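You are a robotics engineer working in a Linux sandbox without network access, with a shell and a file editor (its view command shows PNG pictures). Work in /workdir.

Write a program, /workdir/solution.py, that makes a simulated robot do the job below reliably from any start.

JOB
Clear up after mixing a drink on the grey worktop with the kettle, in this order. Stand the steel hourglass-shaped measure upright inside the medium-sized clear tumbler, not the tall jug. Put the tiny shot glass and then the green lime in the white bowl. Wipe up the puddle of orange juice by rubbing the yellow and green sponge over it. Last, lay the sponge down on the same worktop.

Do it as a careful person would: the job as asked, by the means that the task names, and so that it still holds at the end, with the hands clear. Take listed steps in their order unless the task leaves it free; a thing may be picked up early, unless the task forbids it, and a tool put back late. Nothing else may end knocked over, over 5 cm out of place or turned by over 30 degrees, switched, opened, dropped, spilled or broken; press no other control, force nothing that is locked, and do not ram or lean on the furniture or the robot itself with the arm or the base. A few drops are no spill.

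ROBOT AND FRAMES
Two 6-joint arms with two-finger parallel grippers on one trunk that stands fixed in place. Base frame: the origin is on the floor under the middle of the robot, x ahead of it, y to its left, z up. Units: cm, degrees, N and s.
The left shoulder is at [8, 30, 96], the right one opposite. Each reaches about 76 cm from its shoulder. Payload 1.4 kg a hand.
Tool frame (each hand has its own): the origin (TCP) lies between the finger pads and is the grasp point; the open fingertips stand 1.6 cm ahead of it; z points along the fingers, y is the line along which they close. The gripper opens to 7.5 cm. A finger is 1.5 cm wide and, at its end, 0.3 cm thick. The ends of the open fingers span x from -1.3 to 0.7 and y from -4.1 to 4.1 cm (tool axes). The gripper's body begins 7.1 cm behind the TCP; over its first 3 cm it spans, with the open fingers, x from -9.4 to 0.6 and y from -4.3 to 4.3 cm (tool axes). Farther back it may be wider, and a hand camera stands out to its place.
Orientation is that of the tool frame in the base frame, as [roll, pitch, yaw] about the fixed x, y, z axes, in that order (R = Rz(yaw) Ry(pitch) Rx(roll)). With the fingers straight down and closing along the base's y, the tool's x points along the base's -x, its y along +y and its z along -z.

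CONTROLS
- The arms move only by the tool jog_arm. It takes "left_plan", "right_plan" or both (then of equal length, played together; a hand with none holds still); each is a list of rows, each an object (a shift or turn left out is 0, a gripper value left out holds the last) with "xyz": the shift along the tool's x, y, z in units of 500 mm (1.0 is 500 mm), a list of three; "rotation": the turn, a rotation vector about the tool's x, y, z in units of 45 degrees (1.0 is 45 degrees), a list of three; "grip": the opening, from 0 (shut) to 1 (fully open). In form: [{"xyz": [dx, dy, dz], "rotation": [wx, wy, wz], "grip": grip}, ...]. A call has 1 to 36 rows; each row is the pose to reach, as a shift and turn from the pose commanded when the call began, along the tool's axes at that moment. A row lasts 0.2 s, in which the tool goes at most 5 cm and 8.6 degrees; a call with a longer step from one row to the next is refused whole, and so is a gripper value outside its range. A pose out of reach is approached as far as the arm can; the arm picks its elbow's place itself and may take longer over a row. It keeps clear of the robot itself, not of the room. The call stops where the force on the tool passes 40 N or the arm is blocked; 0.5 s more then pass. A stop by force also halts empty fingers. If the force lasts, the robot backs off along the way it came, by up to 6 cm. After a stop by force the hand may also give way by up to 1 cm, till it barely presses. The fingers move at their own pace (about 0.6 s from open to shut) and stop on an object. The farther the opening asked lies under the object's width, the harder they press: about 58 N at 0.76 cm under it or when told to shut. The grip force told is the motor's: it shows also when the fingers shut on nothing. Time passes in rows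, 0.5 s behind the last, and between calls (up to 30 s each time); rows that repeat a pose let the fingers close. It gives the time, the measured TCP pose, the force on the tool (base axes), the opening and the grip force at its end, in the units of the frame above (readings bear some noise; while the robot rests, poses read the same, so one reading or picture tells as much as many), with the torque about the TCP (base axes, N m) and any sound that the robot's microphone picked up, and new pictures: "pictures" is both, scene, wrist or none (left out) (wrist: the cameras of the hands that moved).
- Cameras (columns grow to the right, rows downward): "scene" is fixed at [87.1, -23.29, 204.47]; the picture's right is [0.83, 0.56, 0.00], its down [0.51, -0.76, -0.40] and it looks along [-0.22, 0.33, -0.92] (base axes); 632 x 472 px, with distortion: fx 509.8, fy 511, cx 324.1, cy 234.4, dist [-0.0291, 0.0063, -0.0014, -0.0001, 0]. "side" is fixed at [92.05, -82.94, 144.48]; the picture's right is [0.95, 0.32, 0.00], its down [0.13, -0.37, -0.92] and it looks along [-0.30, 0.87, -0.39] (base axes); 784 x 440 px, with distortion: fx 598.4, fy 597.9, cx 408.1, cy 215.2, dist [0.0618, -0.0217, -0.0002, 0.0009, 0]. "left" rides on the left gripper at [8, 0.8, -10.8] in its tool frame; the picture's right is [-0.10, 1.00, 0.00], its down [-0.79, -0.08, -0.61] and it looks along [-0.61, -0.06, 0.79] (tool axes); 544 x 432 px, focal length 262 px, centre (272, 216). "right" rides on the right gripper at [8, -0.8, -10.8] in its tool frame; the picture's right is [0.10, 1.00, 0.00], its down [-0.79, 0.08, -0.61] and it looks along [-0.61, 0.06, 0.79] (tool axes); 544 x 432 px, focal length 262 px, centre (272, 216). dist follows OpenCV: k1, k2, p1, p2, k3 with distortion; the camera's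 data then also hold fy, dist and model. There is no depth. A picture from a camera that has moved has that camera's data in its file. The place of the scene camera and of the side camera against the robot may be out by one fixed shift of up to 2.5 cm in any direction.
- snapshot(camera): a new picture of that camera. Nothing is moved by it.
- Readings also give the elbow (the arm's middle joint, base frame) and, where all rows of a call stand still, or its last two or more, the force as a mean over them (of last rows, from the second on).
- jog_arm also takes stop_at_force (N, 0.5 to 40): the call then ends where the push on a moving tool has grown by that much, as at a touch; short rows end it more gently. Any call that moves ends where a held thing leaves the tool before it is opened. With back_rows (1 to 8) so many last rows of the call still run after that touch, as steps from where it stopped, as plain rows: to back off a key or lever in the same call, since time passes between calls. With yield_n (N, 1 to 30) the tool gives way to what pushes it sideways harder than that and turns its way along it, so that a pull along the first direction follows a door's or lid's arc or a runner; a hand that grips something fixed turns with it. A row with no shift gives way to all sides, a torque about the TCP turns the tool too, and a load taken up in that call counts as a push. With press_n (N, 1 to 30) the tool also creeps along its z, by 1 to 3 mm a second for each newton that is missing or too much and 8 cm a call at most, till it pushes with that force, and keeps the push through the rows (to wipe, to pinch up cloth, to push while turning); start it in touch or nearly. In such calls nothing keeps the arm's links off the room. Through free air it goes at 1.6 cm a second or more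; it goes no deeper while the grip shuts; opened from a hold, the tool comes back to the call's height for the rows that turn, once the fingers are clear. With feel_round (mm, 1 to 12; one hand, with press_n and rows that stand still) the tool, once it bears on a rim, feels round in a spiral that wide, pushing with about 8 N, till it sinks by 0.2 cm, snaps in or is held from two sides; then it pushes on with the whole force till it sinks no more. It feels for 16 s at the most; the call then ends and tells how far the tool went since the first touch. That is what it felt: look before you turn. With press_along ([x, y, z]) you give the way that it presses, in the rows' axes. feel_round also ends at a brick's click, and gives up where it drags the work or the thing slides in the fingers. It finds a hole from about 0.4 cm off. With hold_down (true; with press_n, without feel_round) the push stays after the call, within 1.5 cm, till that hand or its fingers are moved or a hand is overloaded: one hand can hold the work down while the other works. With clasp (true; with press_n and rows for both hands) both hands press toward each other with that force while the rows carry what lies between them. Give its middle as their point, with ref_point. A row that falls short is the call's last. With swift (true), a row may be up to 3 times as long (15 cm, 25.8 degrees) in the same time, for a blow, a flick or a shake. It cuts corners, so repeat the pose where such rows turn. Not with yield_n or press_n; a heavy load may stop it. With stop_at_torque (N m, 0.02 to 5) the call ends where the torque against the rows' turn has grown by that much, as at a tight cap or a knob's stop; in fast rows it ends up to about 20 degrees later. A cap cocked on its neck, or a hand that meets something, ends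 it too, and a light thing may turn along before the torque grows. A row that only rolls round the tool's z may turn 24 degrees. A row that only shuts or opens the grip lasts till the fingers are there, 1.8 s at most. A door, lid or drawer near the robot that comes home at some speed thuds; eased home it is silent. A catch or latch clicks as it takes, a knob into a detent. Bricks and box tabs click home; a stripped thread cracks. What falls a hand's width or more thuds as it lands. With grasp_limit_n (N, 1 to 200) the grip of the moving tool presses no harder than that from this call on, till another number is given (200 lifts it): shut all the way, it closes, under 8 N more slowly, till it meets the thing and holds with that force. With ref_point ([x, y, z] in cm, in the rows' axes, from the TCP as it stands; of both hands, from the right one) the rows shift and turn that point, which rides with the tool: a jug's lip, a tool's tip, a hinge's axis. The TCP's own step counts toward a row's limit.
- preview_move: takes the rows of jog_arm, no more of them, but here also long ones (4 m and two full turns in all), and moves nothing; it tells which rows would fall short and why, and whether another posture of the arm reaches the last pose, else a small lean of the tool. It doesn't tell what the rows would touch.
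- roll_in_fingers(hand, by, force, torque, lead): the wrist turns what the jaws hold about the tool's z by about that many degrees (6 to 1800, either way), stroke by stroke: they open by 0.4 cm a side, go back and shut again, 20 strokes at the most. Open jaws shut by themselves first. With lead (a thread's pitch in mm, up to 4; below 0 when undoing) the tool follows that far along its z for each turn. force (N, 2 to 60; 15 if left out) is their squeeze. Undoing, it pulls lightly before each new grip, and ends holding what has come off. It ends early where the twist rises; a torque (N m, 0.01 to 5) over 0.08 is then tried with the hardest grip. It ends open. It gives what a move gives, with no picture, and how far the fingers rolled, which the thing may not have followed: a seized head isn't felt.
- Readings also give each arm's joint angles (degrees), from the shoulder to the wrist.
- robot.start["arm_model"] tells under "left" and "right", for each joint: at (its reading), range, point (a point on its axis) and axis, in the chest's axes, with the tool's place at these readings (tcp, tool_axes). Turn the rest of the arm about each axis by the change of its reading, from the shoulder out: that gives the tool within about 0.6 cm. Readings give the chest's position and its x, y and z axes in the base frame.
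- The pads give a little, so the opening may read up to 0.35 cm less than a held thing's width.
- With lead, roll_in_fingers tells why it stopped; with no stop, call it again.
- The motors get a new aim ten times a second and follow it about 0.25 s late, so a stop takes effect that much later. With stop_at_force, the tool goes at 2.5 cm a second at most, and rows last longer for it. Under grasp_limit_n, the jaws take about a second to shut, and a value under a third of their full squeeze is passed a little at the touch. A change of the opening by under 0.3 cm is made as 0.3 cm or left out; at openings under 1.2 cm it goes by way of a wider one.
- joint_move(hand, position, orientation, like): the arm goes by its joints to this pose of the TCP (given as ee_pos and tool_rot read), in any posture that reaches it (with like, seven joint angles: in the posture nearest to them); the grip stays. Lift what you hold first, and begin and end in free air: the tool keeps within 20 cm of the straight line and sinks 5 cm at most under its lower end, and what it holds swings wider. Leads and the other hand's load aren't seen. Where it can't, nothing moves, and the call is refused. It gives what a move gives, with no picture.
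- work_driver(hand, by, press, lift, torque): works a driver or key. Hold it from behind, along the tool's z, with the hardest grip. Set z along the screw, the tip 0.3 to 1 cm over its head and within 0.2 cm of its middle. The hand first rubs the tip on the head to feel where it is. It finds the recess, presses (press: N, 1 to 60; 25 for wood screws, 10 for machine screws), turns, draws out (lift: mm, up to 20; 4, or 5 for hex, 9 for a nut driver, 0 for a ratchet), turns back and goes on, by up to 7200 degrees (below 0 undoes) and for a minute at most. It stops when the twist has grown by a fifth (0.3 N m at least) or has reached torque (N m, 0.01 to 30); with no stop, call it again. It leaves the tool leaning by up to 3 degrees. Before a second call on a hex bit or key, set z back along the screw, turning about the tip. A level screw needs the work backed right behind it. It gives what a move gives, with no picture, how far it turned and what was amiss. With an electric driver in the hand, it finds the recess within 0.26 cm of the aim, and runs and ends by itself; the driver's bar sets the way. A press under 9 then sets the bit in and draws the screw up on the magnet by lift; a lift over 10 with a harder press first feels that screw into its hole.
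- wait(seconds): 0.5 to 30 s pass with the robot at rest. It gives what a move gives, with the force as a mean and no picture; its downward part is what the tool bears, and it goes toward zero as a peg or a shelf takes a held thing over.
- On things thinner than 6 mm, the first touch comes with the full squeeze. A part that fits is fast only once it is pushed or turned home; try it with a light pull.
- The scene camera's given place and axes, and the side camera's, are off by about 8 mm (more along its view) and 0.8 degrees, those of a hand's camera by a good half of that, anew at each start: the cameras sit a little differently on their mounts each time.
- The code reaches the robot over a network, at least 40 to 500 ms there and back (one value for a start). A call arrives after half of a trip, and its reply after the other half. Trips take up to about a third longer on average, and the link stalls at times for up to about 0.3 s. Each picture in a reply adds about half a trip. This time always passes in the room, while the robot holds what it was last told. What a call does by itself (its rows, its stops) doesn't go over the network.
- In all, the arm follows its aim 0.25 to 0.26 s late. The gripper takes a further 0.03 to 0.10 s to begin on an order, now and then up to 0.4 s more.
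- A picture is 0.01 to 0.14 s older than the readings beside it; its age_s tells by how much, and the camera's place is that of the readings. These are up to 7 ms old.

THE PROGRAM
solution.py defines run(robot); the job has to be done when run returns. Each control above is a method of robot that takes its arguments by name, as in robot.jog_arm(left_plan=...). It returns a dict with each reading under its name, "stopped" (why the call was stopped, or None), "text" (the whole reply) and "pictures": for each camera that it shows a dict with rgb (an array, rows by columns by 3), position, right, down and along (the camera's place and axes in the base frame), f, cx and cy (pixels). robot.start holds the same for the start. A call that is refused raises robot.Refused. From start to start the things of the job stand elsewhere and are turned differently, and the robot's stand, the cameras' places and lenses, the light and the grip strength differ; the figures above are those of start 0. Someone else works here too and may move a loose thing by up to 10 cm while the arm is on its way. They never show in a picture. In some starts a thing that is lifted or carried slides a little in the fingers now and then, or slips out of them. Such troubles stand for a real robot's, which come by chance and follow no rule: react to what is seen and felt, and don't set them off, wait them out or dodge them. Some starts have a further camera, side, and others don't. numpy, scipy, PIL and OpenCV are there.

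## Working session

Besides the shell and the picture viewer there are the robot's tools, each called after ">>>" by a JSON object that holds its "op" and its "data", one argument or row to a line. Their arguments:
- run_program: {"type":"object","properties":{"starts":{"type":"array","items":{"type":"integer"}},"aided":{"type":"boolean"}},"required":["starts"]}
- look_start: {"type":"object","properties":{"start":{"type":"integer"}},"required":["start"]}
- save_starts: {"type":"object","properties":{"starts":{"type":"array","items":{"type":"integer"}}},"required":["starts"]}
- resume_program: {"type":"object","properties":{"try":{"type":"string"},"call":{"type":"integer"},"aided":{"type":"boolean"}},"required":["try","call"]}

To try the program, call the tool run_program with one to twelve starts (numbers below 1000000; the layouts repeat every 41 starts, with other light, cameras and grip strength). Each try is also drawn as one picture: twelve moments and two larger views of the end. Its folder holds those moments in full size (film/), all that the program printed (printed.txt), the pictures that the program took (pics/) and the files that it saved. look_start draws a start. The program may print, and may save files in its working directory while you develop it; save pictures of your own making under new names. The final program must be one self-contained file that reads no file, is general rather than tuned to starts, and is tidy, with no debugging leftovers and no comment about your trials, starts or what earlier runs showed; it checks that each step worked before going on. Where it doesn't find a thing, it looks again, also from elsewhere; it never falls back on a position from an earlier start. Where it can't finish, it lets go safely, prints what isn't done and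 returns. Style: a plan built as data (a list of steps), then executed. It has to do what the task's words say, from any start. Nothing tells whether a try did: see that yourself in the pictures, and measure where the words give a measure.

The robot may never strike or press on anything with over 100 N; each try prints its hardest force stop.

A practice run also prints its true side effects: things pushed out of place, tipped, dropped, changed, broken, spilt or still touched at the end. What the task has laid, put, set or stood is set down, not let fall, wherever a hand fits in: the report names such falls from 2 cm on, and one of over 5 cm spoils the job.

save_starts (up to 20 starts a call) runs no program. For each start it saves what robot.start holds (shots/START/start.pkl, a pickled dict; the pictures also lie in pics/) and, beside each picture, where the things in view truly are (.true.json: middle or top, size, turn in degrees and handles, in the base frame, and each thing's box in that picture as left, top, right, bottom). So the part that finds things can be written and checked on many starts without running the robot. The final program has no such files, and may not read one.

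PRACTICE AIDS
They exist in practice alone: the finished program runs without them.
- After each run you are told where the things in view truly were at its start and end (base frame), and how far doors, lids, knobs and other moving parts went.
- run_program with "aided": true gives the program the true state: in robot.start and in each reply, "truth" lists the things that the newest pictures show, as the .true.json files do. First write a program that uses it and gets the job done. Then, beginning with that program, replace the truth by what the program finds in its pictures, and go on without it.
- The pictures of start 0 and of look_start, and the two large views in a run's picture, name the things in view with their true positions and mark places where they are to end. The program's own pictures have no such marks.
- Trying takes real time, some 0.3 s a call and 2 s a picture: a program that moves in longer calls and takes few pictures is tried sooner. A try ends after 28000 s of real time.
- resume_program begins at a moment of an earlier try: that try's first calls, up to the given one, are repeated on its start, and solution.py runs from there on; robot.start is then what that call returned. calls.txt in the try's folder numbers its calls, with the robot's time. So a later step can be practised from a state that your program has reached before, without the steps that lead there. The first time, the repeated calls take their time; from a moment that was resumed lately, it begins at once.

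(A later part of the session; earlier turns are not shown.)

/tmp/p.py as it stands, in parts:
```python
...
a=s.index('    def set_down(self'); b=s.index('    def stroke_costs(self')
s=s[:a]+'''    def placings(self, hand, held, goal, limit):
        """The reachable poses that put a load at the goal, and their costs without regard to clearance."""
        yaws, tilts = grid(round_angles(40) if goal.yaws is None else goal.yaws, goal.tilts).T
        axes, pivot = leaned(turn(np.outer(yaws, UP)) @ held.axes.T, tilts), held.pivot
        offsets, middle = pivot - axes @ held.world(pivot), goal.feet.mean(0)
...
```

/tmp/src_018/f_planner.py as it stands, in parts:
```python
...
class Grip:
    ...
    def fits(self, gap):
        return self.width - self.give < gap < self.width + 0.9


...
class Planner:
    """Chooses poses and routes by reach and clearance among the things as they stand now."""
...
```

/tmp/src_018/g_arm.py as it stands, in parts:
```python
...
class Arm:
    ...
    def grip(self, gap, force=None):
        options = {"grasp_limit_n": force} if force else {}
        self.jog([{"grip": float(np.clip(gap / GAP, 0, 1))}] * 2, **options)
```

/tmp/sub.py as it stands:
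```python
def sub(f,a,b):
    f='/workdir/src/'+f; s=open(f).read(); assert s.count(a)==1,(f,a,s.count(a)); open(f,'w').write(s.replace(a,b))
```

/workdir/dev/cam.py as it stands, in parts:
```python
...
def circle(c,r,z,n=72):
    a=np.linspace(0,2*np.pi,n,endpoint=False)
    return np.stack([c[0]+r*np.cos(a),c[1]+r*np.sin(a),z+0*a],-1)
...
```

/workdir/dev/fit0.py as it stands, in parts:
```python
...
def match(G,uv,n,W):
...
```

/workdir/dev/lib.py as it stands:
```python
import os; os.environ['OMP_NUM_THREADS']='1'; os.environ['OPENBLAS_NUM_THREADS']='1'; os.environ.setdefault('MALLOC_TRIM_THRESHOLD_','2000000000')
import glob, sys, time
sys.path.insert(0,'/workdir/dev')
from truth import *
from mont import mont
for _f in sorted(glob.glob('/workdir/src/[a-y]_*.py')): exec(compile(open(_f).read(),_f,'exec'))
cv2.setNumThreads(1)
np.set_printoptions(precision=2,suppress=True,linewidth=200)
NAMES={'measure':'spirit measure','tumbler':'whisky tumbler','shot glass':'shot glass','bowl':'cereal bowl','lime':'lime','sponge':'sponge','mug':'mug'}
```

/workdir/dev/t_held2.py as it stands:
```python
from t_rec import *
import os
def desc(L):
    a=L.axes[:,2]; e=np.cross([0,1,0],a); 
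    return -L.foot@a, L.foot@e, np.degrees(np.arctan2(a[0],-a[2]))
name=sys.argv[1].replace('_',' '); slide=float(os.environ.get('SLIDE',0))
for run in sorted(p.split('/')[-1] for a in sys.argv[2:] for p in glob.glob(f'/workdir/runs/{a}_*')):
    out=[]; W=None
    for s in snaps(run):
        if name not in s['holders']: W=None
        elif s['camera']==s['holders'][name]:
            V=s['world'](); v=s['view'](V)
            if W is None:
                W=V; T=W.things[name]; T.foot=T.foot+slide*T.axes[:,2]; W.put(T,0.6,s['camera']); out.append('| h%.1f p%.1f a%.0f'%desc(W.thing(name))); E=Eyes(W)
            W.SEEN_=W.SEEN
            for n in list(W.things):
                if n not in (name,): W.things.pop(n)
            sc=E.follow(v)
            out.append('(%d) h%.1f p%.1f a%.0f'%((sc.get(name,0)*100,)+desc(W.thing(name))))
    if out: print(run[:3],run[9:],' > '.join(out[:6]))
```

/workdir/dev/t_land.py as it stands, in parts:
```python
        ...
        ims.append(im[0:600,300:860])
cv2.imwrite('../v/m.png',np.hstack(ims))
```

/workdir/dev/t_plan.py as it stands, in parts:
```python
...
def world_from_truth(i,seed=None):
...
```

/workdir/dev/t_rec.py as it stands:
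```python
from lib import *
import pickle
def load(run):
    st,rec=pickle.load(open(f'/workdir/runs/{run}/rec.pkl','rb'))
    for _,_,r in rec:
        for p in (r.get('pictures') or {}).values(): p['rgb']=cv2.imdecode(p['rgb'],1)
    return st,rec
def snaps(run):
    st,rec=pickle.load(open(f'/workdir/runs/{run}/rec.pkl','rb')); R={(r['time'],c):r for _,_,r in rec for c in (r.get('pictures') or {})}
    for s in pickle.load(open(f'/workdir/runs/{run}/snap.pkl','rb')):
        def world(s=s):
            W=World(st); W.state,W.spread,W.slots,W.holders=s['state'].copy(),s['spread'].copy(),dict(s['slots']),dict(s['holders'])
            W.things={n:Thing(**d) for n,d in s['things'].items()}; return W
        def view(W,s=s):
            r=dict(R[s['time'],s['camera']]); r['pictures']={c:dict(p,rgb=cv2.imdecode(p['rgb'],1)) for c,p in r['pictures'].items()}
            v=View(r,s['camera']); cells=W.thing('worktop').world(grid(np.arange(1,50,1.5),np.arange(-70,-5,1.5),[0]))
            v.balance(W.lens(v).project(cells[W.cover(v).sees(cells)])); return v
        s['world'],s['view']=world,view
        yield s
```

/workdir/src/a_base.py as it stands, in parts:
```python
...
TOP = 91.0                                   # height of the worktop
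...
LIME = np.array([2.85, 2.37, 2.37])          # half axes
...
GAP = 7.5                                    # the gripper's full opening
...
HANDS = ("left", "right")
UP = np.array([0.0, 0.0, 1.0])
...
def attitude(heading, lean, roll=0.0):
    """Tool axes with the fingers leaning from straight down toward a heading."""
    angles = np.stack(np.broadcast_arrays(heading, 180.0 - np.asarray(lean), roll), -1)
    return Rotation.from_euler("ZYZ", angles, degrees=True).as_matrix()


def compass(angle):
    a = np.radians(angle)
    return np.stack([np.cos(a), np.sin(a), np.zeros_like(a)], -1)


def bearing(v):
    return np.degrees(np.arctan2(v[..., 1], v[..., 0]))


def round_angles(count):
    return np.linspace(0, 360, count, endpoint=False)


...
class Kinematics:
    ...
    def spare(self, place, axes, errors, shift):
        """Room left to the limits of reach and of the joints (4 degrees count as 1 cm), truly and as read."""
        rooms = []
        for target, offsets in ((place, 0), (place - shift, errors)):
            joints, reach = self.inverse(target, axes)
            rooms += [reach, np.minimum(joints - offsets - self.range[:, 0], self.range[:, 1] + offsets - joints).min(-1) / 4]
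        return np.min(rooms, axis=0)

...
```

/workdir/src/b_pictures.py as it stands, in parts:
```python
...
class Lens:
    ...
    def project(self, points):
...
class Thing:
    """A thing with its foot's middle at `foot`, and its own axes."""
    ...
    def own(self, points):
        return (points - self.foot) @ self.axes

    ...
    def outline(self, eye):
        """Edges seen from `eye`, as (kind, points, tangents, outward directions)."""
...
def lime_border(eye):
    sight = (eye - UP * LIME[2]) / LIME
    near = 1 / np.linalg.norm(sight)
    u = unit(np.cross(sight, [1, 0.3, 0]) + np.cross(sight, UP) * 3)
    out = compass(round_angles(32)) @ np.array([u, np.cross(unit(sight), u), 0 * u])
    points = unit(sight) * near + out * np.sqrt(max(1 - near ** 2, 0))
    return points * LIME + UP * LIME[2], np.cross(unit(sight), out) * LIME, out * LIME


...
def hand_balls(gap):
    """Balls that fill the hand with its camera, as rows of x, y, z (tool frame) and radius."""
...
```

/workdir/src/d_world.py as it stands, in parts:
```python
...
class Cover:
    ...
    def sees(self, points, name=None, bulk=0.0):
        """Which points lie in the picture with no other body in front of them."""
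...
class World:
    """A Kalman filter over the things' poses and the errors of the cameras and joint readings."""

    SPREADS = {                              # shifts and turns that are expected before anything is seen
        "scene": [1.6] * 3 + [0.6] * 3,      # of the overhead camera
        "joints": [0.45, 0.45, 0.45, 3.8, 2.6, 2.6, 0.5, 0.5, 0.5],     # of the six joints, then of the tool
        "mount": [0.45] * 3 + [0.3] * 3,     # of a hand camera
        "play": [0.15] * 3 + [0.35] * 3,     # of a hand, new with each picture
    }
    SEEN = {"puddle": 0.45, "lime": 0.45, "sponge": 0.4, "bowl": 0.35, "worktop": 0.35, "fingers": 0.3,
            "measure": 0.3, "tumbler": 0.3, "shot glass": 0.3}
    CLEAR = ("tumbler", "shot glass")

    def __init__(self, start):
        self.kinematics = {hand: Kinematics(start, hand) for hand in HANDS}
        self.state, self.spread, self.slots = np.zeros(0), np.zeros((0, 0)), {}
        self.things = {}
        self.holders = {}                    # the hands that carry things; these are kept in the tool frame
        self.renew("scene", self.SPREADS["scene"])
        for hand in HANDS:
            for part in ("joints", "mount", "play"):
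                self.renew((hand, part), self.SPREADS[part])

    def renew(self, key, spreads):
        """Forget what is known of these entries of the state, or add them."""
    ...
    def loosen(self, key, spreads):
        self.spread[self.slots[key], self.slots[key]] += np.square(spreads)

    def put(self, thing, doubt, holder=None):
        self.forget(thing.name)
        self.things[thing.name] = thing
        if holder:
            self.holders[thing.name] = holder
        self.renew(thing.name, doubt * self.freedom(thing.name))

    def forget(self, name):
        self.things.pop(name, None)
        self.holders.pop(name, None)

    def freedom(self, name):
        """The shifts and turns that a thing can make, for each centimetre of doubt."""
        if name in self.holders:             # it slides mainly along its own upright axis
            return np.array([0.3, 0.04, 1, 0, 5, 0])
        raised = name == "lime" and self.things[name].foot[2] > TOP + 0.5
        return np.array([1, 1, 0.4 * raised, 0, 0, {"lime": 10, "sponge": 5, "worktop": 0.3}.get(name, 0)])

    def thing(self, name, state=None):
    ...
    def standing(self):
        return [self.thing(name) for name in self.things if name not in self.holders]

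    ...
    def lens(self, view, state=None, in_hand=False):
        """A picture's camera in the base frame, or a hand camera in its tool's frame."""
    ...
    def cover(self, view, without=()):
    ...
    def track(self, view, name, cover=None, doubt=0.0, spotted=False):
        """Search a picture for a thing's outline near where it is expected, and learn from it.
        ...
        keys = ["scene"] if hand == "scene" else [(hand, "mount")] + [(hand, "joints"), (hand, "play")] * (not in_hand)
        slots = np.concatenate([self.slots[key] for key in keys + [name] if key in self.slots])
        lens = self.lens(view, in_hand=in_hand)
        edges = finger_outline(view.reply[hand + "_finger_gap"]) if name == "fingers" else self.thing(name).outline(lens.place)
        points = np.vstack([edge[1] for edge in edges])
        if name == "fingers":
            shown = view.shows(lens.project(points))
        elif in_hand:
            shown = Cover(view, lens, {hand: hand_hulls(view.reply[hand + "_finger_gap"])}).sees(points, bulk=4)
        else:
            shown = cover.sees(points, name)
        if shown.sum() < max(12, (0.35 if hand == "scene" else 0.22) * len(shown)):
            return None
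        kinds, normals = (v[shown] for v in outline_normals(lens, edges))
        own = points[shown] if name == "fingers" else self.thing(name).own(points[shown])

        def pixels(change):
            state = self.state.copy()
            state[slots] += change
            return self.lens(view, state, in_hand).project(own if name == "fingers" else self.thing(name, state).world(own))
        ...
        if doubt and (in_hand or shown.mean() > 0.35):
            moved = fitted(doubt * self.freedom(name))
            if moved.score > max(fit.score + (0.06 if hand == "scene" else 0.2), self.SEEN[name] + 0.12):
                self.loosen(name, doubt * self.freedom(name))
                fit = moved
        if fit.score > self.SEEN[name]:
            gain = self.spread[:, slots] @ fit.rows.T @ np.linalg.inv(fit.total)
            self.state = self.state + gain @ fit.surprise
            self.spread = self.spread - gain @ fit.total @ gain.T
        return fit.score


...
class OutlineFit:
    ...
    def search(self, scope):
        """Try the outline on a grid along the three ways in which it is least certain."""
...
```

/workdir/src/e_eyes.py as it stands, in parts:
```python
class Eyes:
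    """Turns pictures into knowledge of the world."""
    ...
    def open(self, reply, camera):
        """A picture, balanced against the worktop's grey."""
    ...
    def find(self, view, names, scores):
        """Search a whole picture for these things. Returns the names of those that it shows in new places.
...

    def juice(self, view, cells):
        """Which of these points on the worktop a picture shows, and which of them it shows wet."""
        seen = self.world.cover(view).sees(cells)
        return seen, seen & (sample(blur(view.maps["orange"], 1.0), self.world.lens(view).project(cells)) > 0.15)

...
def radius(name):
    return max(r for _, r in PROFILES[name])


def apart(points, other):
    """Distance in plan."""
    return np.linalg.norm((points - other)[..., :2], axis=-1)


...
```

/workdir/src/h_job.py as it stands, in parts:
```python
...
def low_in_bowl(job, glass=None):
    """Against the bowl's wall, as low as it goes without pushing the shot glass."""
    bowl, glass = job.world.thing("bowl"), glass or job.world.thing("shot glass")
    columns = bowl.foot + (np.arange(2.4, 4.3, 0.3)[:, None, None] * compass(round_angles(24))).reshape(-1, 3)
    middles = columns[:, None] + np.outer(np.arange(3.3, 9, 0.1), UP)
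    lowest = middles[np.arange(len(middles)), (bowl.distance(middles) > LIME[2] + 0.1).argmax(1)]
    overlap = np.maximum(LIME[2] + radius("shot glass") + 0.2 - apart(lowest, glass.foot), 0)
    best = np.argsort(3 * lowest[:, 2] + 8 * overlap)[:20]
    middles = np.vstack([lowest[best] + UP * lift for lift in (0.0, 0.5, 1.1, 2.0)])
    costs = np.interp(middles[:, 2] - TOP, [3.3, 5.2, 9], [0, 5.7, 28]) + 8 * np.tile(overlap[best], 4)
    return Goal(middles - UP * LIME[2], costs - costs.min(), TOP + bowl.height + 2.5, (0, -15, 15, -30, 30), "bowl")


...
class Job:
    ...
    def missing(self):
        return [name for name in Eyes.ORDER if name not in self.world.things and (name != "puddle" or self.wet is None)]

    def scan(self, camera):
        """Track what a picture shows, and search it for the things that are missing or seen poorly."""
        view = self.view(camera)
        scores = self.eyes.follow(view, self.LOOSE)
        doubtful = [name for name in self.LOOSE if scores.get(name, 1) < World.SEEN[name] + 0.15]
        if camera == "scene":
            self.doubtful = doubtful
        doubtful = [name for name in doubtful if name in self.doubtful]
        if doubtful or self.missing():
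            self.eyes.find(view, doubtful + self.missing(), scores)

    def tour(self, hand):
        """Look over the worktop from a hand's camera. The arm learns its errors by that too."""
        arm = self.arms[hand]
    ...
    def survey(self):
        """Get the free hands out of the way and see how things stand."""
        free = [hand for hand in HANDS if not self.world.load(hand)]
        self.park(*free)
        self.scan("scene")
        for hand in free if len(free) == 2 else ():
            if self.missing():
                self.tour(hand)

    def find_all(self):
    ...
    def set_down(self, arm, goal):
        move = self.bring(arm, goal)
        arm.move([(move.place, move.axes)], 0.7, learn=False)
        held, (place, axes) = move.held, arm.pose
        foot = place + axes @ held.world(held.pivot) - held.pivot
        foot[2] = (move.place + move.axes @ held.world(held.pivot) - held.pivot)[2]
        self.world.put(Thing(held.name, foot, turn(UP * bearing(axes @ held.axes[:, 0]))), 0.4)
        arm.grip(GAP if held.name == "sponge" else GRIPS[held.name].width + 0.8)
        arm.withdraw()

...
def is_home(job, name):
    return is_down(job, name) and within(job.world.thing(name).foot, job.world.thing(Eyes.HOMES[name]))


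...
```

View /workdir/v/m.png

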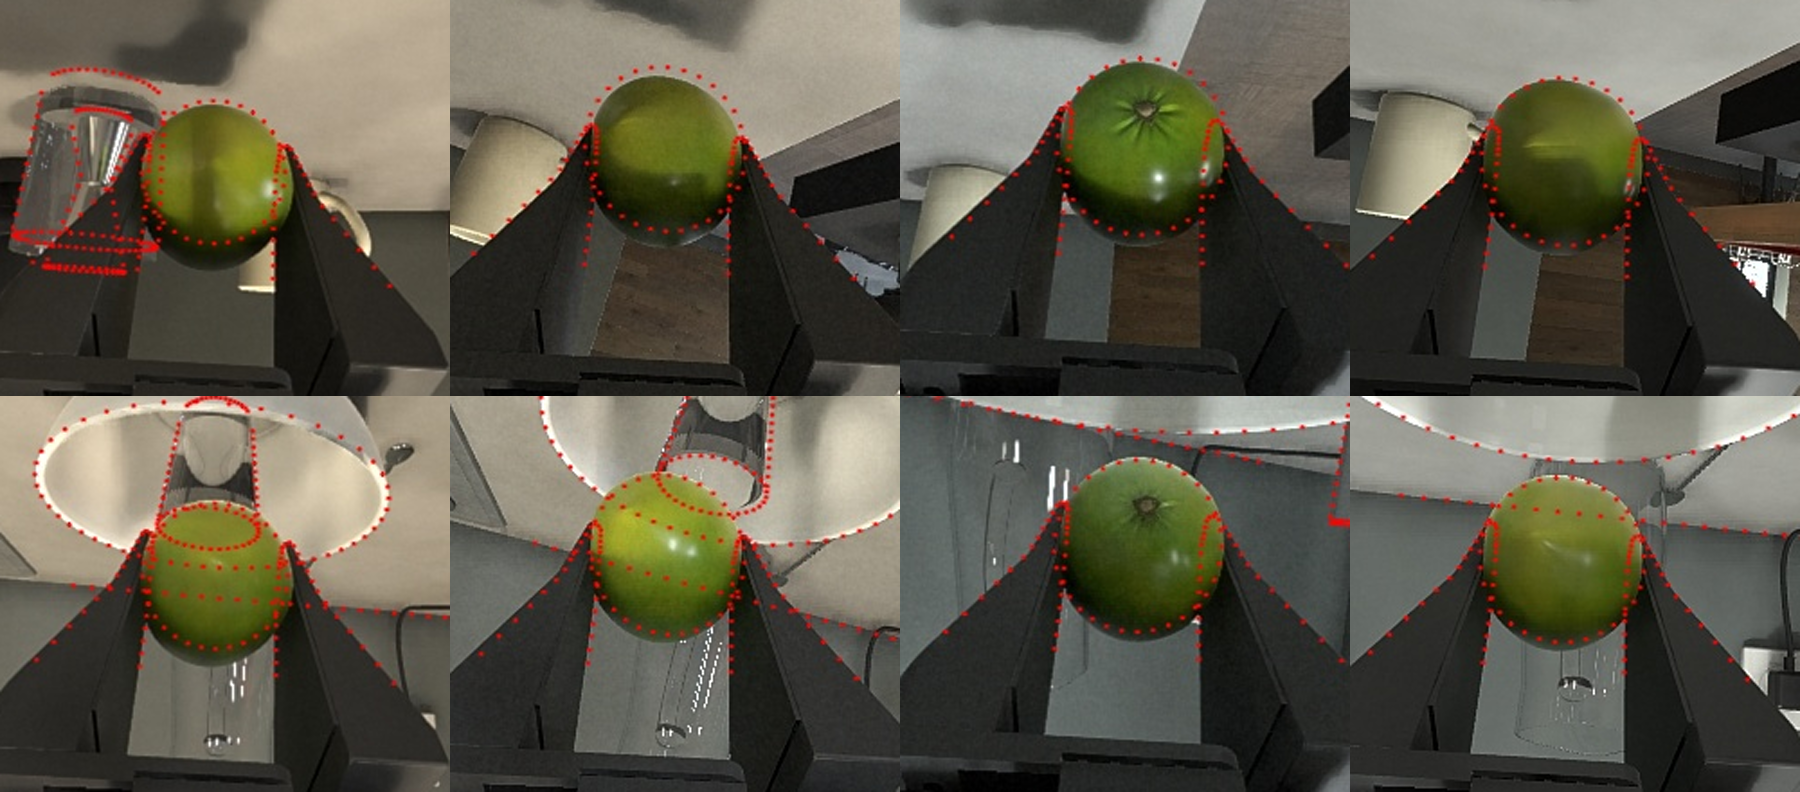

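```bash
cd /tmp && python3 - <<'E'
from sub import sub
sub('d_world.py','''.sees(points, bulk=4)
''','''.sees(points, bulk=4)
            if name == "lime":               # its top lies in the hand's shadow
                shown &= self.thing(name).own(points)[:, 2] < 3.0
''')
E
cd /workdir && ./build.sh && cd dev; export MALLOC_TRIM_THRESHOLD_=2000000000 MALLOC_MMAP_THRESHOLD_=2000000000; for n in lime; do python3 t_held2.py $n 018 019 > /tmp/a.txt & SLIDE=1.2 python3 t_held2.py $n 018 019 > /tmp/b.txt; wait; paste <(cut -d'>' -f1-3 /tmp/a.txt) <(cut -d'>' -f2-3 /tmp/b.txt); done; cat t_plan.py; ls ../shots | tr '\n' ' '
```

```text
1870 solution.py
018 14 | h2.8 p0.3 a-40 > (0) h2.8 p0.3 a-40 > (0) h2.8 p0.3 a-40 	 (0) h1.6 p0.3 a-40 > (0) h1.6 p0.3 a-40 
018 15 | h2.8 p0.1 a-45 > (0) h2.8 p0.1 a-45 > (0) h2.8 p0.1 a-45 	 (0) h1.6 p0.1 a-45 > (0) h1.6 p0.1 a-45 
018 17 | h2.7 p0.2 a-40 > (0) h2.7 p0.2 a-40 > (0) h2.7 p0.2 a-40 	 (0) h1.5 p0.2 a-40 > (0) h1.5 p0.2 a-40 
018 18 | h3.3 p0.5 a-46 > (54) h3.1 p0.6 a-44 > (53) h3.2 p0.7 a-43 	 (0) h2.1 p0.5 a-46 > (0) h2.1 p0.5 a-46 
018 19 | h2.8 p0.0 a-35 > (67) h2.9 p0.0 a-35 > (56) h2.9 p0.1 a-34 	 (0) h1.6 p0.0 a-35 > (0) h1.6 p0.0 a-35 
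018 20 | h2.7 p0.1 a-40 > (0) h2.7 p0.1 a-40 > (0) h2.7 p0.1 a-40 	 (0) h1.5 p0.1 a-40 > (0) h1.5 p0.1 a-40 
018 23 | h3.2 p0.5 a-36 > (55) h2.9 p0.5 a-35 > (0) h2.9 p0.5 a-35 	 (0) h2.0 p0.5 a-36 > (0) h2.0 p0.5 a-36 
018 24 | h2.7 p0.2 a-35 > (0) h2.7 p0.2 a-35 > (0) h2.7 p0.2 a-35 	 (0) h1.5 p0.2 a-35 > (0) h1.5 p0.2 a-35 
018 26 | h2.6 p0.2 a-45 > (0) h2.6 p0.2 a-45 > (0) h2.6 p0.2 a-45 	 (0) h1.4 p0.2 a-45 > (0) h1.4 p0.2 a-45 
018 27 | h2.9 p0.0 a-45 > (60) h2.6 p0.1 a-45 > (0) h2.6 p0.1 a-45 	 (0) h1.7 p0.0 a-45 > (0) h1.7 p0.0 a-45 
018 30 | h2.5 p0.1 a-26 > (0) h2.5 p0.1 a-26 > (0) h2.5 p0.1 a-26 	 (0) h1.3 p0.1 a-26 > (0) h1.3 p0.1 a-26 
018 50 | h2.6 p0.3 a-45 > (0) h2.6 p0.3 a-45 > (0) h2.6 p0.3 a-45 	 (0) h1.4 p0.3 a-45 > (0) h1.4 p0.3 a-45 
019 28 | h2.5 p0.1 a-45 > (0) h2.5 p0.1 a-45 > (0) h2.5 p0.1 a-45 	 (0) h1.3 p0.1 a-45 > (0) h1.3 p0.1 a-45 
019 29 | h2.7 p0.0 a-45 > (0) h2.7 p0.0 a-45 > (0) h2.7 p0.0 a-45 	 (0) h1.5 p0.0 a-45 > (0) h1.5 p0.0 a-45 
019 31 | h2.4 p0.3 a-39 > (0) h2.4 p0.3 a-39 > (0) h2.4 p0.3 a-39 	 (0) h1.2 p0.3 a-39 > (0) h1.2 p0.3 a-39 
019 33 | h2.8 p0.2 a-50 > (58) h2.5 p0.1 a-50 > (0) h2.5 p0.1 a-50 	 (0) h1.6 p0.2 a-50 > (0) h1.6 p0.2 a-50 
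019 36 | h2.9 p0.1 a-35 > (62) h2.8 p0.1 a-34 > (0) h2.8 p0.1 a-34 	 (0) h1.7 p0.1 a-35 > (0) h1.7 p0.1 a-35 
019 37 | h2.7 p0.2 a-50 > (63) h2.6 p0.4 a-50 > (0) h2.6 p0.4 a-50 	 (0) h1.5 p0.2 a-50 > (0) h1.5 p0.2 a-50 
019 38 | h2.8 p0.1 a-40 > (63) h2.4 p0.2 a-40 > (0) h2.4 p0.2 a-40 	 (0) h1.6 p0.1 a-40 > (0) h1.6 p0.1 a-40 
019 39 | h2.7 p-0.0 a-40 > (67) h2.5 p0.0 a-40 > (0) h2.5 p0.0 a-40 	 (0) h1.5 p-0.0 a-40 > (0) h1.5 p-0.0 a-40 
019 73 | h2.7 p0.1 a-30 > (0) h2.7 p0.1 a-30 > (0) h2.7 p0.1 a-30 	 (0) h1.5 p0.1 a-30 > (0) h1.5 p0.1 a-30 
019 76 | h2.7 p0.2 a-45 > (0) h2.7 p0.2 a-45 > (0) h2.7 p0.2 a-45 	 (0) h1.5 p0.2 a-45 > (0) h1.5 p0.2 a-45 
019 87 | h2.5 p0.1 a-45 > (0) h2.5 p0.1 a-45 > (0) h2.5 p0.1 a-45 	 (0) h1.3 p0.1 a-45 > (0) h1.3 p0.1 a-45 
019 91 | h3.3 p0.6 a-45 > (60) h3.1 p0.6 a-44 > (51) h3.1 p0.7 a-44 	 (0) h2.1 p0.6 a-45 > (0) h2.1 p0.6 a-45 
from t_rec import *
def world_from_truth(i,seed=None):
    f=f'/tmp/w{i}.pkl'
    r=start(i); W=World(r)
    if os.path.exists(f): D=pickle.load(open(f,'rb'))
    else:
        T=truth(i); E=Eyes(W); v=E.open(r,'scene'); E.find(v,Eyes.ORDER,{})
        off=np.r_[np.array(T['cereal bowl']['centre'][:2])-W.thing('bowl').foot[:2],0]; D={}
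        for n in list(W.things):
            t=W.thing(n); t.foot=t.foot+off
            if n in NAMES and NAMES[n] in T and n!='mug': t.foot=np.r_[T[NAMES[n]]['centre'][:2],TOP]
            if n=='mug': t.axes=turn(UP*-160)
            D[n]=dict(t.__dict__)
        pickle.dump(D,open(f,'wb')); W=World(r)
    for n,d in D.items(): W.put(Thing(**d),0.1)
    if seed is not None:
        g=np.random.default_rng(seed+i*100)
        for h in HANDS: W.state[W.slots[h,'joints']]=g.normal(size=9)*np.array(W.SPREADS['joints'])*0.7
    J=Job.__new__(Job); J.world=W; J.sponge_home=W.thing('sponge').foot; J.spill=W.thing("puddle").foot; J.lime_costs=None
    return J
def lean(a): return np.degrees(np.arccos(-a[2,2]))
def sim(J,name,goal,out):
    W=J.world; t0=time.time()
    def do(move,g):
        P=Planner(W); park=W.pose_at(move.hand,Job.PARKED); h=move.hand
        try:
            P.route(h,park,P.stand_off(h,move.place,move.axes),GRIPS[name].opening)
            P=Planner(W,name); c0=P.clearance(h,move.place[None],move.axes[None],GRIPS[name].opening)[0]; s0=P.spare(h,move.place,move.axes)
            d=P.set_down(h,move.held,g); P=Planner(W,name); way=d.way_down(g.entry)
            c1=P.clearance(h,*way,GRIPS[name].width+.8).min(); s1=P.spare(h,*way).min()
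            P.route(h,P.stand_off(h,move.place,move.axes),next(zip(*way)),GRIPS[name].width,move.held)
            pv=UP*LIME[2]*(name=='lime')
            W.put(Thing(name,d.place+d.axes@move.held.world(pv)-pv,turn(UP*bearing(d.axes@move.held.axes[:,0]))),0.1)
            Planner(W).route(h,P.stand_off(h,d.place,d.axes),park,GRIPS[name].width+.8)
        except Trouble as e: out.append(f'NOROUTE({e})'); return
        out.append(f'{name[:3]} {h[0]}{lean(move.axes):.0f}/{lean(d.axes):.0f} {move.cost:.0f}'+(f' c{c0:.1f}/{c1:.1f}' if min(c0,c1)<0.6 else '')+(f' s{s0:.1f}/{s1:.1f}' if min(s0,s1)<0.8 else '')+(f' z{W.thing(name).foot[2]-TOP+LIME[2]:.1f}' if name=='lime' and g.support=='bowl' else ''))
    move=Planner(W,name).grasp(W.thing(name),goal(J))
    if move.cost>12:
        s=J.stopover(name,goal,move.cost)
        if s:
            out.append(f'R({move.cost:.0f})'); do(*s); move=Planner(W,name).grasp(W.thing(name),goal(J))
    if not move.hand: out.append(name[:3]+' FAIL')
    else: do(move,goal(J))
    out.append(f'[{time.time()-t0:.0f}s]|')
if __name__=='__main__':
  seed=int(os.environ['SEED']) if 'SEED' in os.environ else None
  for i in [int(a) for a in sys.argv[1:]] or starts():
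    J=world_from_truth(i,seed); out=[]
    for name,goal in (("measure", in_tumbler), ("shot glass", at_side_of_bowl),("lime", low_in_bowl), ("sponge", on_puddle)): sim(J,name,goal,out)
    print(i,' '.join(out),flush=True)
0 1 10 11 12 13 14 15 16 17 18 19 2 20 22 23 24 25 26 27 28 29 3 30 31 32 33 34 35 36 37 38 39 4 5 6 7 8 9 
```

```bash
cd /tmp && python3 - <<'E'
from sub import sub
sub('d_world.py','[:, 2] < 3.0','[:, 2] < 3.3')
sub('b_pictures.py','out = compass(round_angles(32)) @ np.array([u,','out = compass(round_angles(48)) @ np.array([u,')
E
cd /workdir && ./build.sh && cd dev; export MALLOC_TRIM_THRESHOLD_=2000000000 MALLOC_MMAP_THRESHOLD_=2000000000; for n in lime; do python3 t_held2.py $n 018 019 > /tmp/a.txt & SLIDE=1.2 python3 t_held2.py $n 018 019 > /tmp/b.txt; wait; paste <(cut -d'>' -f1-3 /tmp/a.txt) <(cut -d'>' -f2-3 /tmp/b.txt); done
```

```text
1870 solution.py
018 14 | h2.8 p0.3 a-40 > (60) h2.6 p0.3 a-40 > (52) h2.5 p0.2 a-40 	 (62) h2.6 p0.2 a-40 > (53) h2.5 p0.2 a-40 
018 15 | h2.8 p0.1 a-45 > (57) h2.7 p0.2 a-43 > (52) h2.7 p0.1 a-43 	 (58) h2.7 p0.1 a-44 > (52) h2.7 p0.1 a-43 
018 17 | h2.7 p0.2 a-40 > (64) h2.4 p0.3 a-40 > (53) h2.4 p0.3 a-40 	 (67) h2.3 p0.2 a-40 > (53) h2.3 p0.3 a-40 
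018 18 | h3.3 p0.5 a-46 > (56) h3.1 p0.7 a-43 > (53) h3.2 p0.8 a-42 	 (59) h3.0 p0.5 a-44 > (52) h3.1 p0.6 a-43 
018 19 | h2.8 p0.0 a-35 > (68) h2.9 p0.1 a-34 > (56) h2.9 p0.1 a-34 	 (69) h2.8 p-0.0 a-35 > (56) h2.9 p0.0 a-34 
018 20 | h2.7 p0.1 a-40 > (65) h2.3 p0.3 a-40 > (59) h2.3 p0.3 a-40 	 (68) h2.3 p0.2 a-40 > (59) h2.3 p0.2 a-41 
018 23 | h3.2 p0.5 a-36 > (56) h2.9 p0.5 a-35 > (58) h3.0 p0.5 a-34 	 (64) h2.9 p0.4 a-36 > (58) h3.0 p0.4 a-34 
018 24 | h2.7 p0.2 a-35 > (65) h2.7 p0.4 a-35 > (48) h2.6 p0.4 a-35 	 (63) h2.6 p0.3 a-36 > (48) h2.5 p0.2 a-36 
018 26 | h2.6 p0.2 a-45 > (66) h2.5 p0.2 a-45 > (53) h2.4 p0.3 a-45 	 (67) h2.5 p0.2 a-45 > (52) h2.4 p0.2 a-45 
018 27 | h2.9 p0.0 a-45 > (61) h2.6 p0.1 a-45 > (55) h2.6 p0.2 a-45 	 (63) h2.6 p0.0 a-45 > (56) h2.6 p0.2 a-45 
018 30 | h2.5 p0.1 a-26 > (60) h2.7 p0.2 a-24 > (46) h2.7 p0.2 a-23 	 (61) h2.6 p0.0 a-24 > (46) h2.6 p0.1 a-23 
018 50 | h2.6 p0.3 a-45 > (61) h2.5 p0.4 a-45 > (50) h2.5 p0.5 a-44 	 (63) h2.4 p0.3 a-45 > (51) h2.4 p0.4 a-45 
019 28 | h2.5 p0.1 a-45 > (61) h2.2 p0.1 a-44 > (55) h2.2 p0.1 a-43 	 (63) h2.2 p0.0 a-44 > (55) h2.2 p0.1 a-43 
019 29 | h2.7 p0.0 a-45 > (63) h2.5 p0.1 a-44 > (55) h2.5 p0.1 a-44 	 (66) h2.5 p-0.0 a-45 > (55) h2.4 p-0.0 a-44 
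019 31 | h2.4 p0.3 a-39 > (64) h2.5 p0.4 a-39 > (52) h2.5 p0.5 a-39 	 (64) h2.4 p0.3 a-39 > (52) h2.4 p0.4 a-40 
019 33 | h2.8 p0.2 a-50 > (57) h2.5 p0.1 a-50 > (50) h2.4 p0.1 a-51 	 (58) h2.5 p0.2 a-51 > (51) h2.4 p0.3 a-51 
019 36 | h2.9 p0.1 a-35 > (63) h2.8 p0.1 a-34 > (50) h2.8 p0.0 a-33 	 (64) h2.8 p0.0 a-35 > (50) h2.7 p-0.0 a-34 
019 37 | h2.7 p0.2 a-50 > (64) h2.6 p0.5 a-49 > (58) h2.6 p0.5 a-49 	 (66) h2.6 p0.3 a-50 > (58) h2.6 p0.4 a-50 
019 38 | h2.8 p0.1 a-40 > (64) h2.4 p0.3 a-39 > (51) h2.4 p0.3 a-38 	 (65) h2.3 p0.1 a-39 > (51) h2.3 p0.1 a-39 
019 39 | h2.7 p-0.0 a-40 > (67) h2.5 p0.0 a-40 > (54) h2.4 p0.1 a-40 	 (67) h2.5 p-0.0 a-40 > (54) h2.4 p0.1 a-40 
019 73 | h2.7 p0.1 a-30 > (64) h3.0 p0.3 a-28 > (55) h3.0 p0.4 a-28 	 (62) h2.9 p0.1 a-29 > (54) h2.9 p0.2 a-28 
019 76 | h2.7 p0.2 a-45 > (70) h2.8 p0.2 a-45 > (60) h2.9 p0.3 a-44 	 (70) h2.8 p0.1 a-45 > (60) h2.8 p0.2 a-45 
019 87 | h2.5 p0.1 a-45 > (59) h2.3 p0.0 a-45 > (63) h2.3 p0.1 a-44 	 (62) h2.3 p-0.0 a-45 > (63) h2.3 p0.0 a-45 
019 91 | h3.3 p0.6 a-45 > (59) h3.2 p0.6 a-44 > (51) h3.2 p0.7 a-43 	 (64) h3.1 p0.5 a-45 > (51) h3.1 p0.6 a-44 
```

```bash
cd /tmp && python3 - <<'E'
from sub import sub
sub('d_world.py','"lime": 0.45, "sponge": 0.4','"lime": 0.4, "sponge": 0.4')
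E
cd /workdir && ./build.sh && cd dev && cat > /tmp/t0.py <<'E'
import sys; sys.path.insert(0,'/workdir/dev')
from t_plan import *
J=world_from_truth(0); W=J.world
for t in W.standing(): print(t.name,t.foot.round(1),round(t.yaw))
g=W.thing('shot glass')
for h in HANDS:
    K=W.kinematics[h]; print(h,K.foot.round(1),'dist',apart(g.foot,K.foot).round(1),K.upper.round(1),K.fore.round(1),K.palm.round(1),K.offset.round(1),K.wrist.round(1),K.range.tolist(),K.bend)
    P=Planner(W,'shot glass'); b=bearing(g.foot-K.foot)
    for roll in (0,20,35,50,90):
      out=[]
      for L in (60,65,70,75,80,85,90):
        A=attitude(b,L,roll); r=np.arange(55,85,0.1); pl=K.foot*[1,1,0]+r[:,None]*compass(b)+UP*(TOP+5.5); AA=np.tile(A,(len(r),1,1))
        s=P.spare(h,pl,AA); ok=s>0.3
        balls=hand_balls(6.8); low=(5.5+(balls[:,:3]@A.T)[:,2]-balls[:,3]).min()
        out.append(f'L{L}: {r[ok].max() if ok.any() else 0:.1f} low{low:.1f}')
      print('  roll',roll,' | '.join(out))
E
python3 /tmp/t0.py
```

```text
1870 solution.py
worktop [49.1 51.5 91. ] 0
puddle [60.9 -0.7 91. ] 0
lime [51.6 11.6 91. ] 83
sponge [ 52.6 -15.7  91. ] 95
bowl [72.3 -9.9 91. ] 0
kettle [86.3 36.2 91. ] -85
mug [64.5 39.  91. ] -160
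tumbler [70.9 10.4 91. ] 0
shot glass [80.2 15.2 91. ] 0
measure [67.4 23.8 91. ] 0
left [ 6. 30. 96.] dist 75.7 26.4 25.2 7.4 2.0 [ -4.4  -0.  -16.6] [[-148.0, 173.0], [-88.0, 118.0], [2.0, 175.0], [-88.0, 88.0], [2.0, 178.0], [-118.0, 118.0]] 13.763416352607024
  roll 0 L60: 69.2 low1.4 | L65: 71.0 low0.1 | L70: 72.7 low-1.2 | L75: 74.2 low-2.4 | L80: 75.4 low-3.6 | L85: 76.3 low-4.7 | L90: 77.1 low-5.8
  roll 20 L60: 69.4 low1.9 | L65: 71.2 low0.6 | L70: 72.8 low-0.6 | L75: 74.3 low-1.9 | L80: 75.4 low-3.0 | L85: 76.4 low-4.2 | L90: 77.1 low-5.3
  roll 35 L60: 69.8 low2.6 | L65: 71.5 low1.6 | L70: 73.1 low0.4 | L75: 74.5 low-0.8 | L80: 75.6 low-2.0 | L85: 76.5 low-3.1 | L90: 77.1 low-4.2
  roll 50 L60: 70.3 low2.0 | L65: 72.0 low2.0 | L70: 73.5 low1.9 | L75: 74.8 low0.7 | L80: 75.8 low-0.4 | L85: 76.6 low-1.5 | L90: 77.1 low-2.6
  roll 90 L60: 72.4 low1.5 | L65: 73.8 low1.5 | L70: 74.9 low1.5 | L75: 75.9 low1.3 | L80: 76.6 low0.7 | L85: 77.0 low0.1 | L90: 77.1 low-0.5
right [  6. -30.  96.] dist 86.9 26.4 25.2 7.4 2.0 [ -4.4  -0.  -16.6] [[-148.0, 173.0], [-88.0, 118.0], [2.0, 175.0], [-88.0, 88.0], [2.0, 178.0], [-118.0, 118.0]] 13.745706055686938
  roll 0 L60: 69.2 low1.4 | L65: 71.1 low0.1 | L70: 72.7 low-1.2 | L75: 74.2 low-2.4 | L80: 75.4 low-3.6 | L85: 76.4 low-4.7 | L90: 77.1 low-5.8
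  roll 20 L60: 69.4 low1.9 | L65: 71.2 low0.6 | L70: 72.9 low-0.6 | L75: 74.3 low-1.9 | L80: 75.5 low-3.0 | L85: 76.4 low-4.2 | L90: 77.1 low-5.3
  roll 35 L60: 69.8 low2.6 | L65: 71.6 low1.6 | L70: 73.1 low0.4 | L75: 74.5 low-0.8 | L80: 75.6 low-2.0 | L85: 76.5 low-3.1 | L90: 77.1 low-4.2
  roll 50 L60: 70.3 low2.0 | L65: 72.0 low2.0 | L70: 73.5 low1.9 | L75: 74.8 low0.7 | L80: 75.8 low-0.4 | L85: 76.6 low-1.5 | L90: 77.1 low-2.6
  roll 90 L60: 72.4 low1.5 | L65: 73.8 low1.5 | L70: 74.9 low1.5 | L75: 75.9 low1.3 | L80: 76.6 low0.7 | L85: 77.0 low0.1 | L90: 77.1 low-0.5
```

View /workdir/start0/pics/000_scene.png

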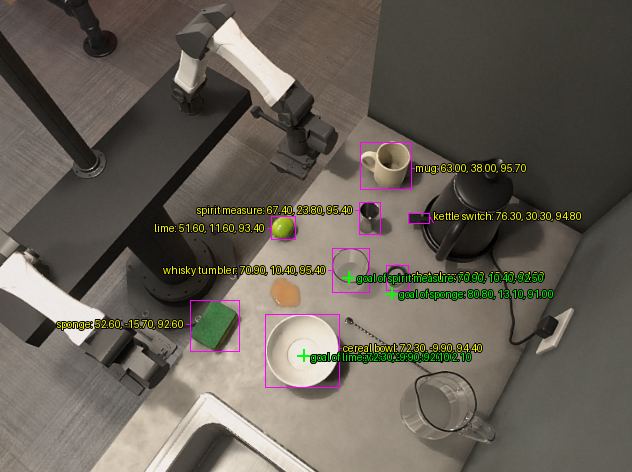

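View /workdir/start0/pics/000_side.png

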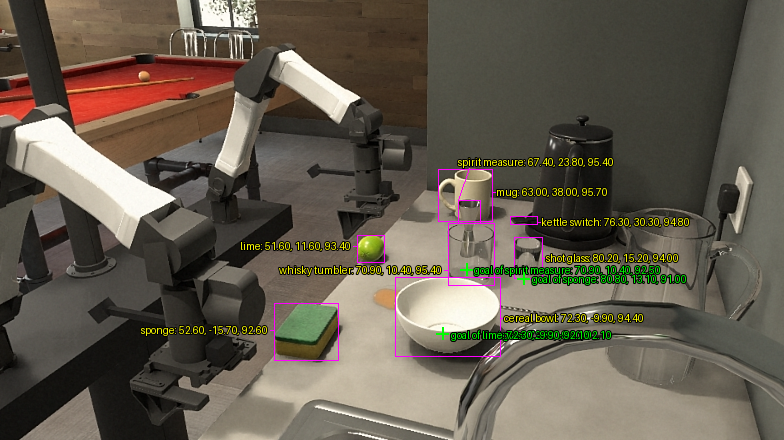

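```bash
cd /workdir; python3 - <<'E'
import glob,re
for f in sorted(glob.glob('runs/01[4589]_*/log.txt')):
    out=[]; name=None; st=0
    for l in open(f):
        if l.startswith('== take'): name=l.split()[2][:3]; st=0
        if l.startswith('== set_down'): st=1
        if l.startswith('== survey') and st==1: st=2
        if st==2 and re.match(r'\s+#\d+ scene',l):
            m=re.search(name+r'(-?\d+)',l); out.append(name+(m[1] if m else '--')); st=0
    print(f[5:16],' '.join(out),end=' || ' if f[-9] in '02468' else '\n')
E
```

```text
014_start0/ mea81 || 014_start1/ mea62 sho74 lim-- lim60 spo71
014_start10 mea88 sho79 lim65 spo75 || 014_start16 mea-- mea87 sho74 lim61 spo74 || 014_start3/ mea85 sho81 lim58 spo76
014_start34 mea87 sho83 lim57 spo74 || 014_start4/ mea81 sho79 lim71 spo75 || 014_start5/ 
014_start6/ mea-- mea-- mea-- mea-- mea-- || 014_start7/ mea86 sho-- sho-- sho66 lim59 spo74
014_start8/ mea85 sho78 lim68 spo72 || 014_start9/ mea-- mea86 sho71 lim-- lim-- lim-- lim-- lim-- lim53 spo74
015_start11 mea86 sho83 lim69 spo75
015_start13 mea88 sho84 lim54 spo75
015_start14 mea89 || 015_start17 mea-- mea-- mea-- mea-- mea87
015_start22 mea83 sho83 lim68 spo75 || 015_start23 mea-- mea-- mea-- mea-- mea--
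015_start30 mea86 sho78 lim35 spo76 || 015_start46 mea-- mea90 sho76 lim68 spo74 || 015_start47 mea83 sho42 lim57 spo74
015_start48 mea73 sho83 lim66 spo74 || 015_start50 mea-- mea-- mea-- mea-- mea-- || 015_start57 mea90 sho76 lim68 spo75
018_start14 mea89 sho84 lim63 spo75 || 018_start15 mea88 sho69 lim62 spo76
018_start17 mea87 sho83 lim69 spo74
018_start18 mea77 sho40 lim60 spo74 || 018_start19 mea74 sho61 lim64 spo73
018_start20 mea86 sho83 lim64 spo75 || 018_start23 mea86 sho80 lim48 spo73
018_start24 mea89 sho74 lim47 spo76 || 018_start26 mea88 sho80 lim68 spo75 || 018_start27 mea78 sho54 lim60 spo75
018_start30 mea83 sho77 lim56 spo76 || 018_start50 mea86 sho73 lim60 spo74 || 019_start28 mea83 sho54 lim67 spo74 || 019_start29 mea88 sho86 lim58 spo75
019_start31 mea87 sho82 lim64 spo75
019_start33 mea88 sho67 lim67 spo76
019_start36 mea87 sho85 lim69 spo75 || 019_start37 mea88 sho4 lim76 spo75
019_start38 mea88 sho76 lim71 spo75 || 019_start39 mea73 sho81 lim56 spo74
019_start73 mea78 sho80 lim63 spo73
019_start76 mea89 sho84 lim68 spo75 || 019_start87 mea88 sho78 lim70 spo74
019_start91 mea88 sho80 lim69 spo75
```

```bash
cd /workdir/dev; cat > t_top.py <<'E'
from t_rec import *
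ims=[]
for run,n in [a.split(':') for a in sys.argv[1:]]:
    s=next(s for s in snaps(run) if s['n']==int(n)); W=s['world'](); v=s['view'](W); name='shot glass'
    W.forget(name); home=W.thing('bowl'); cover=W.cover(v); fits=[]; t0=time.time()
    for yaw in round_angles(16):
        trial,axes=copy.deepcopy(W),attitude(yaw,95.5)
        trial.put(Thing(name,home.foot+UP*2.6-axes[:,2]*3,axes),0.5); trial.loosen(name,[0,0,0,0,0,8])
        fits.append((trial.track(v,name,cover) or 0,trial.thing(name)))
    print(run,n,[int(f[0]*100) for f in fits],round(time.time()-t0,1))
    T=max(fits,key=lambda f:f[0])[1]; print((T.world(UP*3)-home.foot).round(1)); lens=W.lens(v); c=lens.project(home.foot+UP*3).astype(int); R=45 if v.camera=='scene' else 120
    im=np.ascontiguousarray(v.reply['pictures'][v.camera]['rgb'][...,::-1]); k=405/(2*R); im=cv2.warpAffine(im,np.array([[k,0,-(c[0]-R)*k],[0,k,-(c[1]-R)*k]]),(405,405),flags=cv2.INTER_CUBIC)
    for e in T.outline(lens.place):
        for p in (lens.project(e[1])-c+R)*k: cv2.circle(im,tuple(int(x) for x in p),1,(0,0,255),-1)
    ims.append(im)
cv2.imwrite('../v/m.png',np.hstack(ims))
E
export MALLOC_TRIM_THRESHOLD_=2000000000 MALLOC_MMAP_THRESHOLD_=2000000000; python3 t_top.py 019_start37:23 019_start37:31 019_start37:16 019_start38:15
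```

```text
019_start37 23 [30, 1, 4, -2, 20, 0, 10, 20, 11, -14, 18, 18, 11, 9, 17, 37] 0.3
[0.6 0.1 2.6]
019_start37 31 [39, 36, -7, 17, 0, 0, 0, 0, 0, 0, 0, 0, 0, 0, 0, 41] 0.5
[0.7 0.1 2.6]
019_start37 16 [8, -2, 0, 6, 9, 4, 0, 0, 7, -3, -5, -4, 0, -13, 11, 6] 0.3
[0.  0.  2.6]
019_start38 15 [3, 8, 7, 5, 0, -1, 0, -2, 0, -2, 2, 5, -9, -6, 1, -2] 0.7
[0.  0.  2.6]
```

View /workdir/v/m.png

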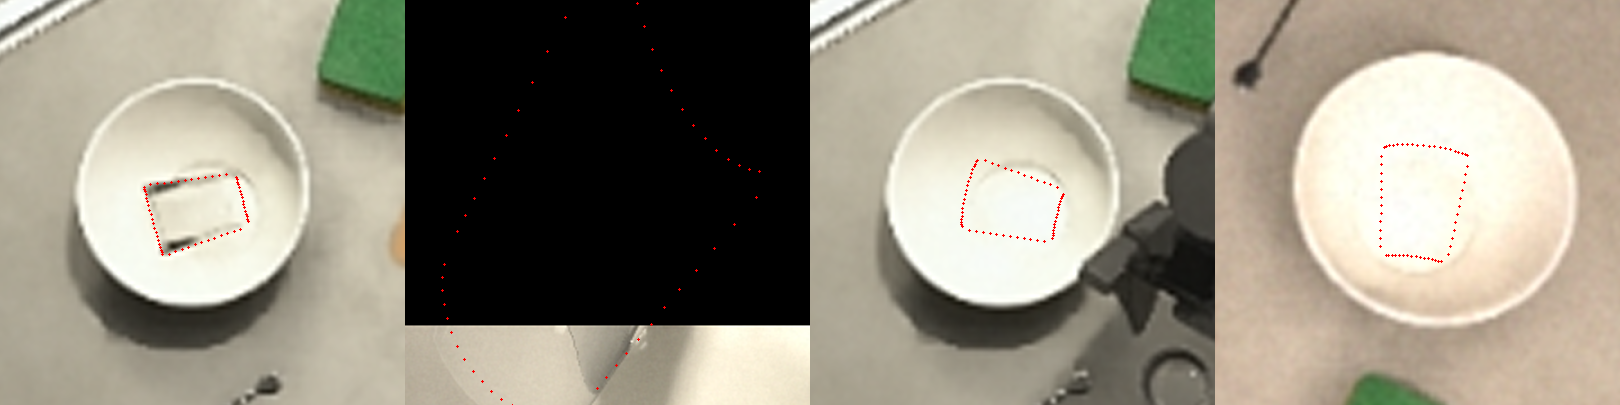

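```bash
cd /tmp && python3 - <<'E'
from sub import sub
sub('d_world.py','''        self.renew("scene", self.SPREADS["scene"])
''','''        self.unseen = set()                  # things that have not been seen since they were set down
        self.renew("scene", self.SPREADS["scene"])
''')
sub('d_world.py','''        self.holders.pop(name, None)
''','''        self.holders.pop(name, None)
        self.unseen.discard(name)
''')
sub('d_world.py','''            self.spread = self.spread - gain @ fit.total @ gain.T
''','''            self.spread = self.spread - gain @ fit.total @ gain.T
            self.unseen.discard(name)
''')
sub('d_world.py','''{"lime": 10, "sponge": 5, "worktop": 0.3}''','''{"lime": 10, "shot glass": 10, "sponge": 5, "worktop": 0.3}''')
sub('e_eyes.py','''    def juice(self''','''    def find_toppled(self, view, name):
        """Search a picture for a thing that has fallen on its side in its container."""
        world, fits = self.world, []
        middle, cover = world.thing(self.HOMES[name]).foot + 2.6 * UP, world.cover(view)
        for axes in attitude(round_angles(18), 95.5):
            trial = copy.deepcopy(world)
            trial.put(Thing(name, middle - axes[:, 2] * world.thing(name).height / 2, axes), 0.6)
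            fits.append((trial.track(view, name, cover) or 0, trial.thing(name)))
        score, thing = max(fits, key=lambda fit: fit[0])
        if score > 0.22:
            world.put(thing, 0.3)

    def juice(self''')
sub('h_job.py','''    overlap = np.maximum(LIME[2] + radius("shot glass") + 0.2 - apart(lowest, glass.foot), 0)
''','''    axis = glass.world(np.outer(np.linspace(0, glass.height, 5), UP))
    overlap = np.maximum(LIME[2] + radius("shot glass") + 0.2 - apart(lowest[:, None], axis).min(1), 0)
''')
sub('h_job.py','''        return [name for name in Eyes.ORDER if name not in self.world.things and (name != "puddle" or self.wet is None)]
''','''        known = set(self.world.things) - self.world.unseen
        return [name for name in Eyes.ORDER if name not in known and (name != "puddle" or self.wet is None)]
''')
sub('h_job.py','''            self.eyes.find(view, doubtful + self.missing(), scores)
''','''            self.eyes.find(view, doubtful + self.missing(), scores)
        if camera == "scene" and "shot glass" in self.world.unseen and is_home(self, "shot glass"):
            self.eyes.find_toppled(view, "shot glass")
''')
sub('h_job.py','''        for hand in free if len(free) == 2 else ():
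            if self.missing():
                self.tour(hand)
''','''        if len(free) == len(HANDS):
            for hand in free:
                if self.missing():
                    self.tour(hand)
            for name in list(self.world.unseen):
                self.world.forget(name)
''')
sub('h_job.py','''        arm.grip(GAP if held.name == "sponge"''','''        self.world.unseen.add(held.name)
        arm.grip(GAP if held.name == "sponge"''')
E
cd /workdir && ./build.sh; sed -n '/def perform/,/return False/p' src/h_job.py
```

```text
1893 solution.py
    def perform(self, step):
        """Do a step and check it, with fresh tries after troubles. Returns whether it is done."""
        troubled, self.troubles = False, 0
        for _ in range(7):
            try:
                if troubled:
                    self.recover(step)
                if not step.done(self, step.thing):
                    step.action(self, step.thing, step.goal)
                    self.survey()
                if step.done(self, step.thing):
                    return True
                troubled = False
            except (Trouble, self.robot.Refused) as trouble:
                print(f"{step.words}: {trouble}")
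                troubled, self.troubles = True, self.troubles + 1
        return False
```

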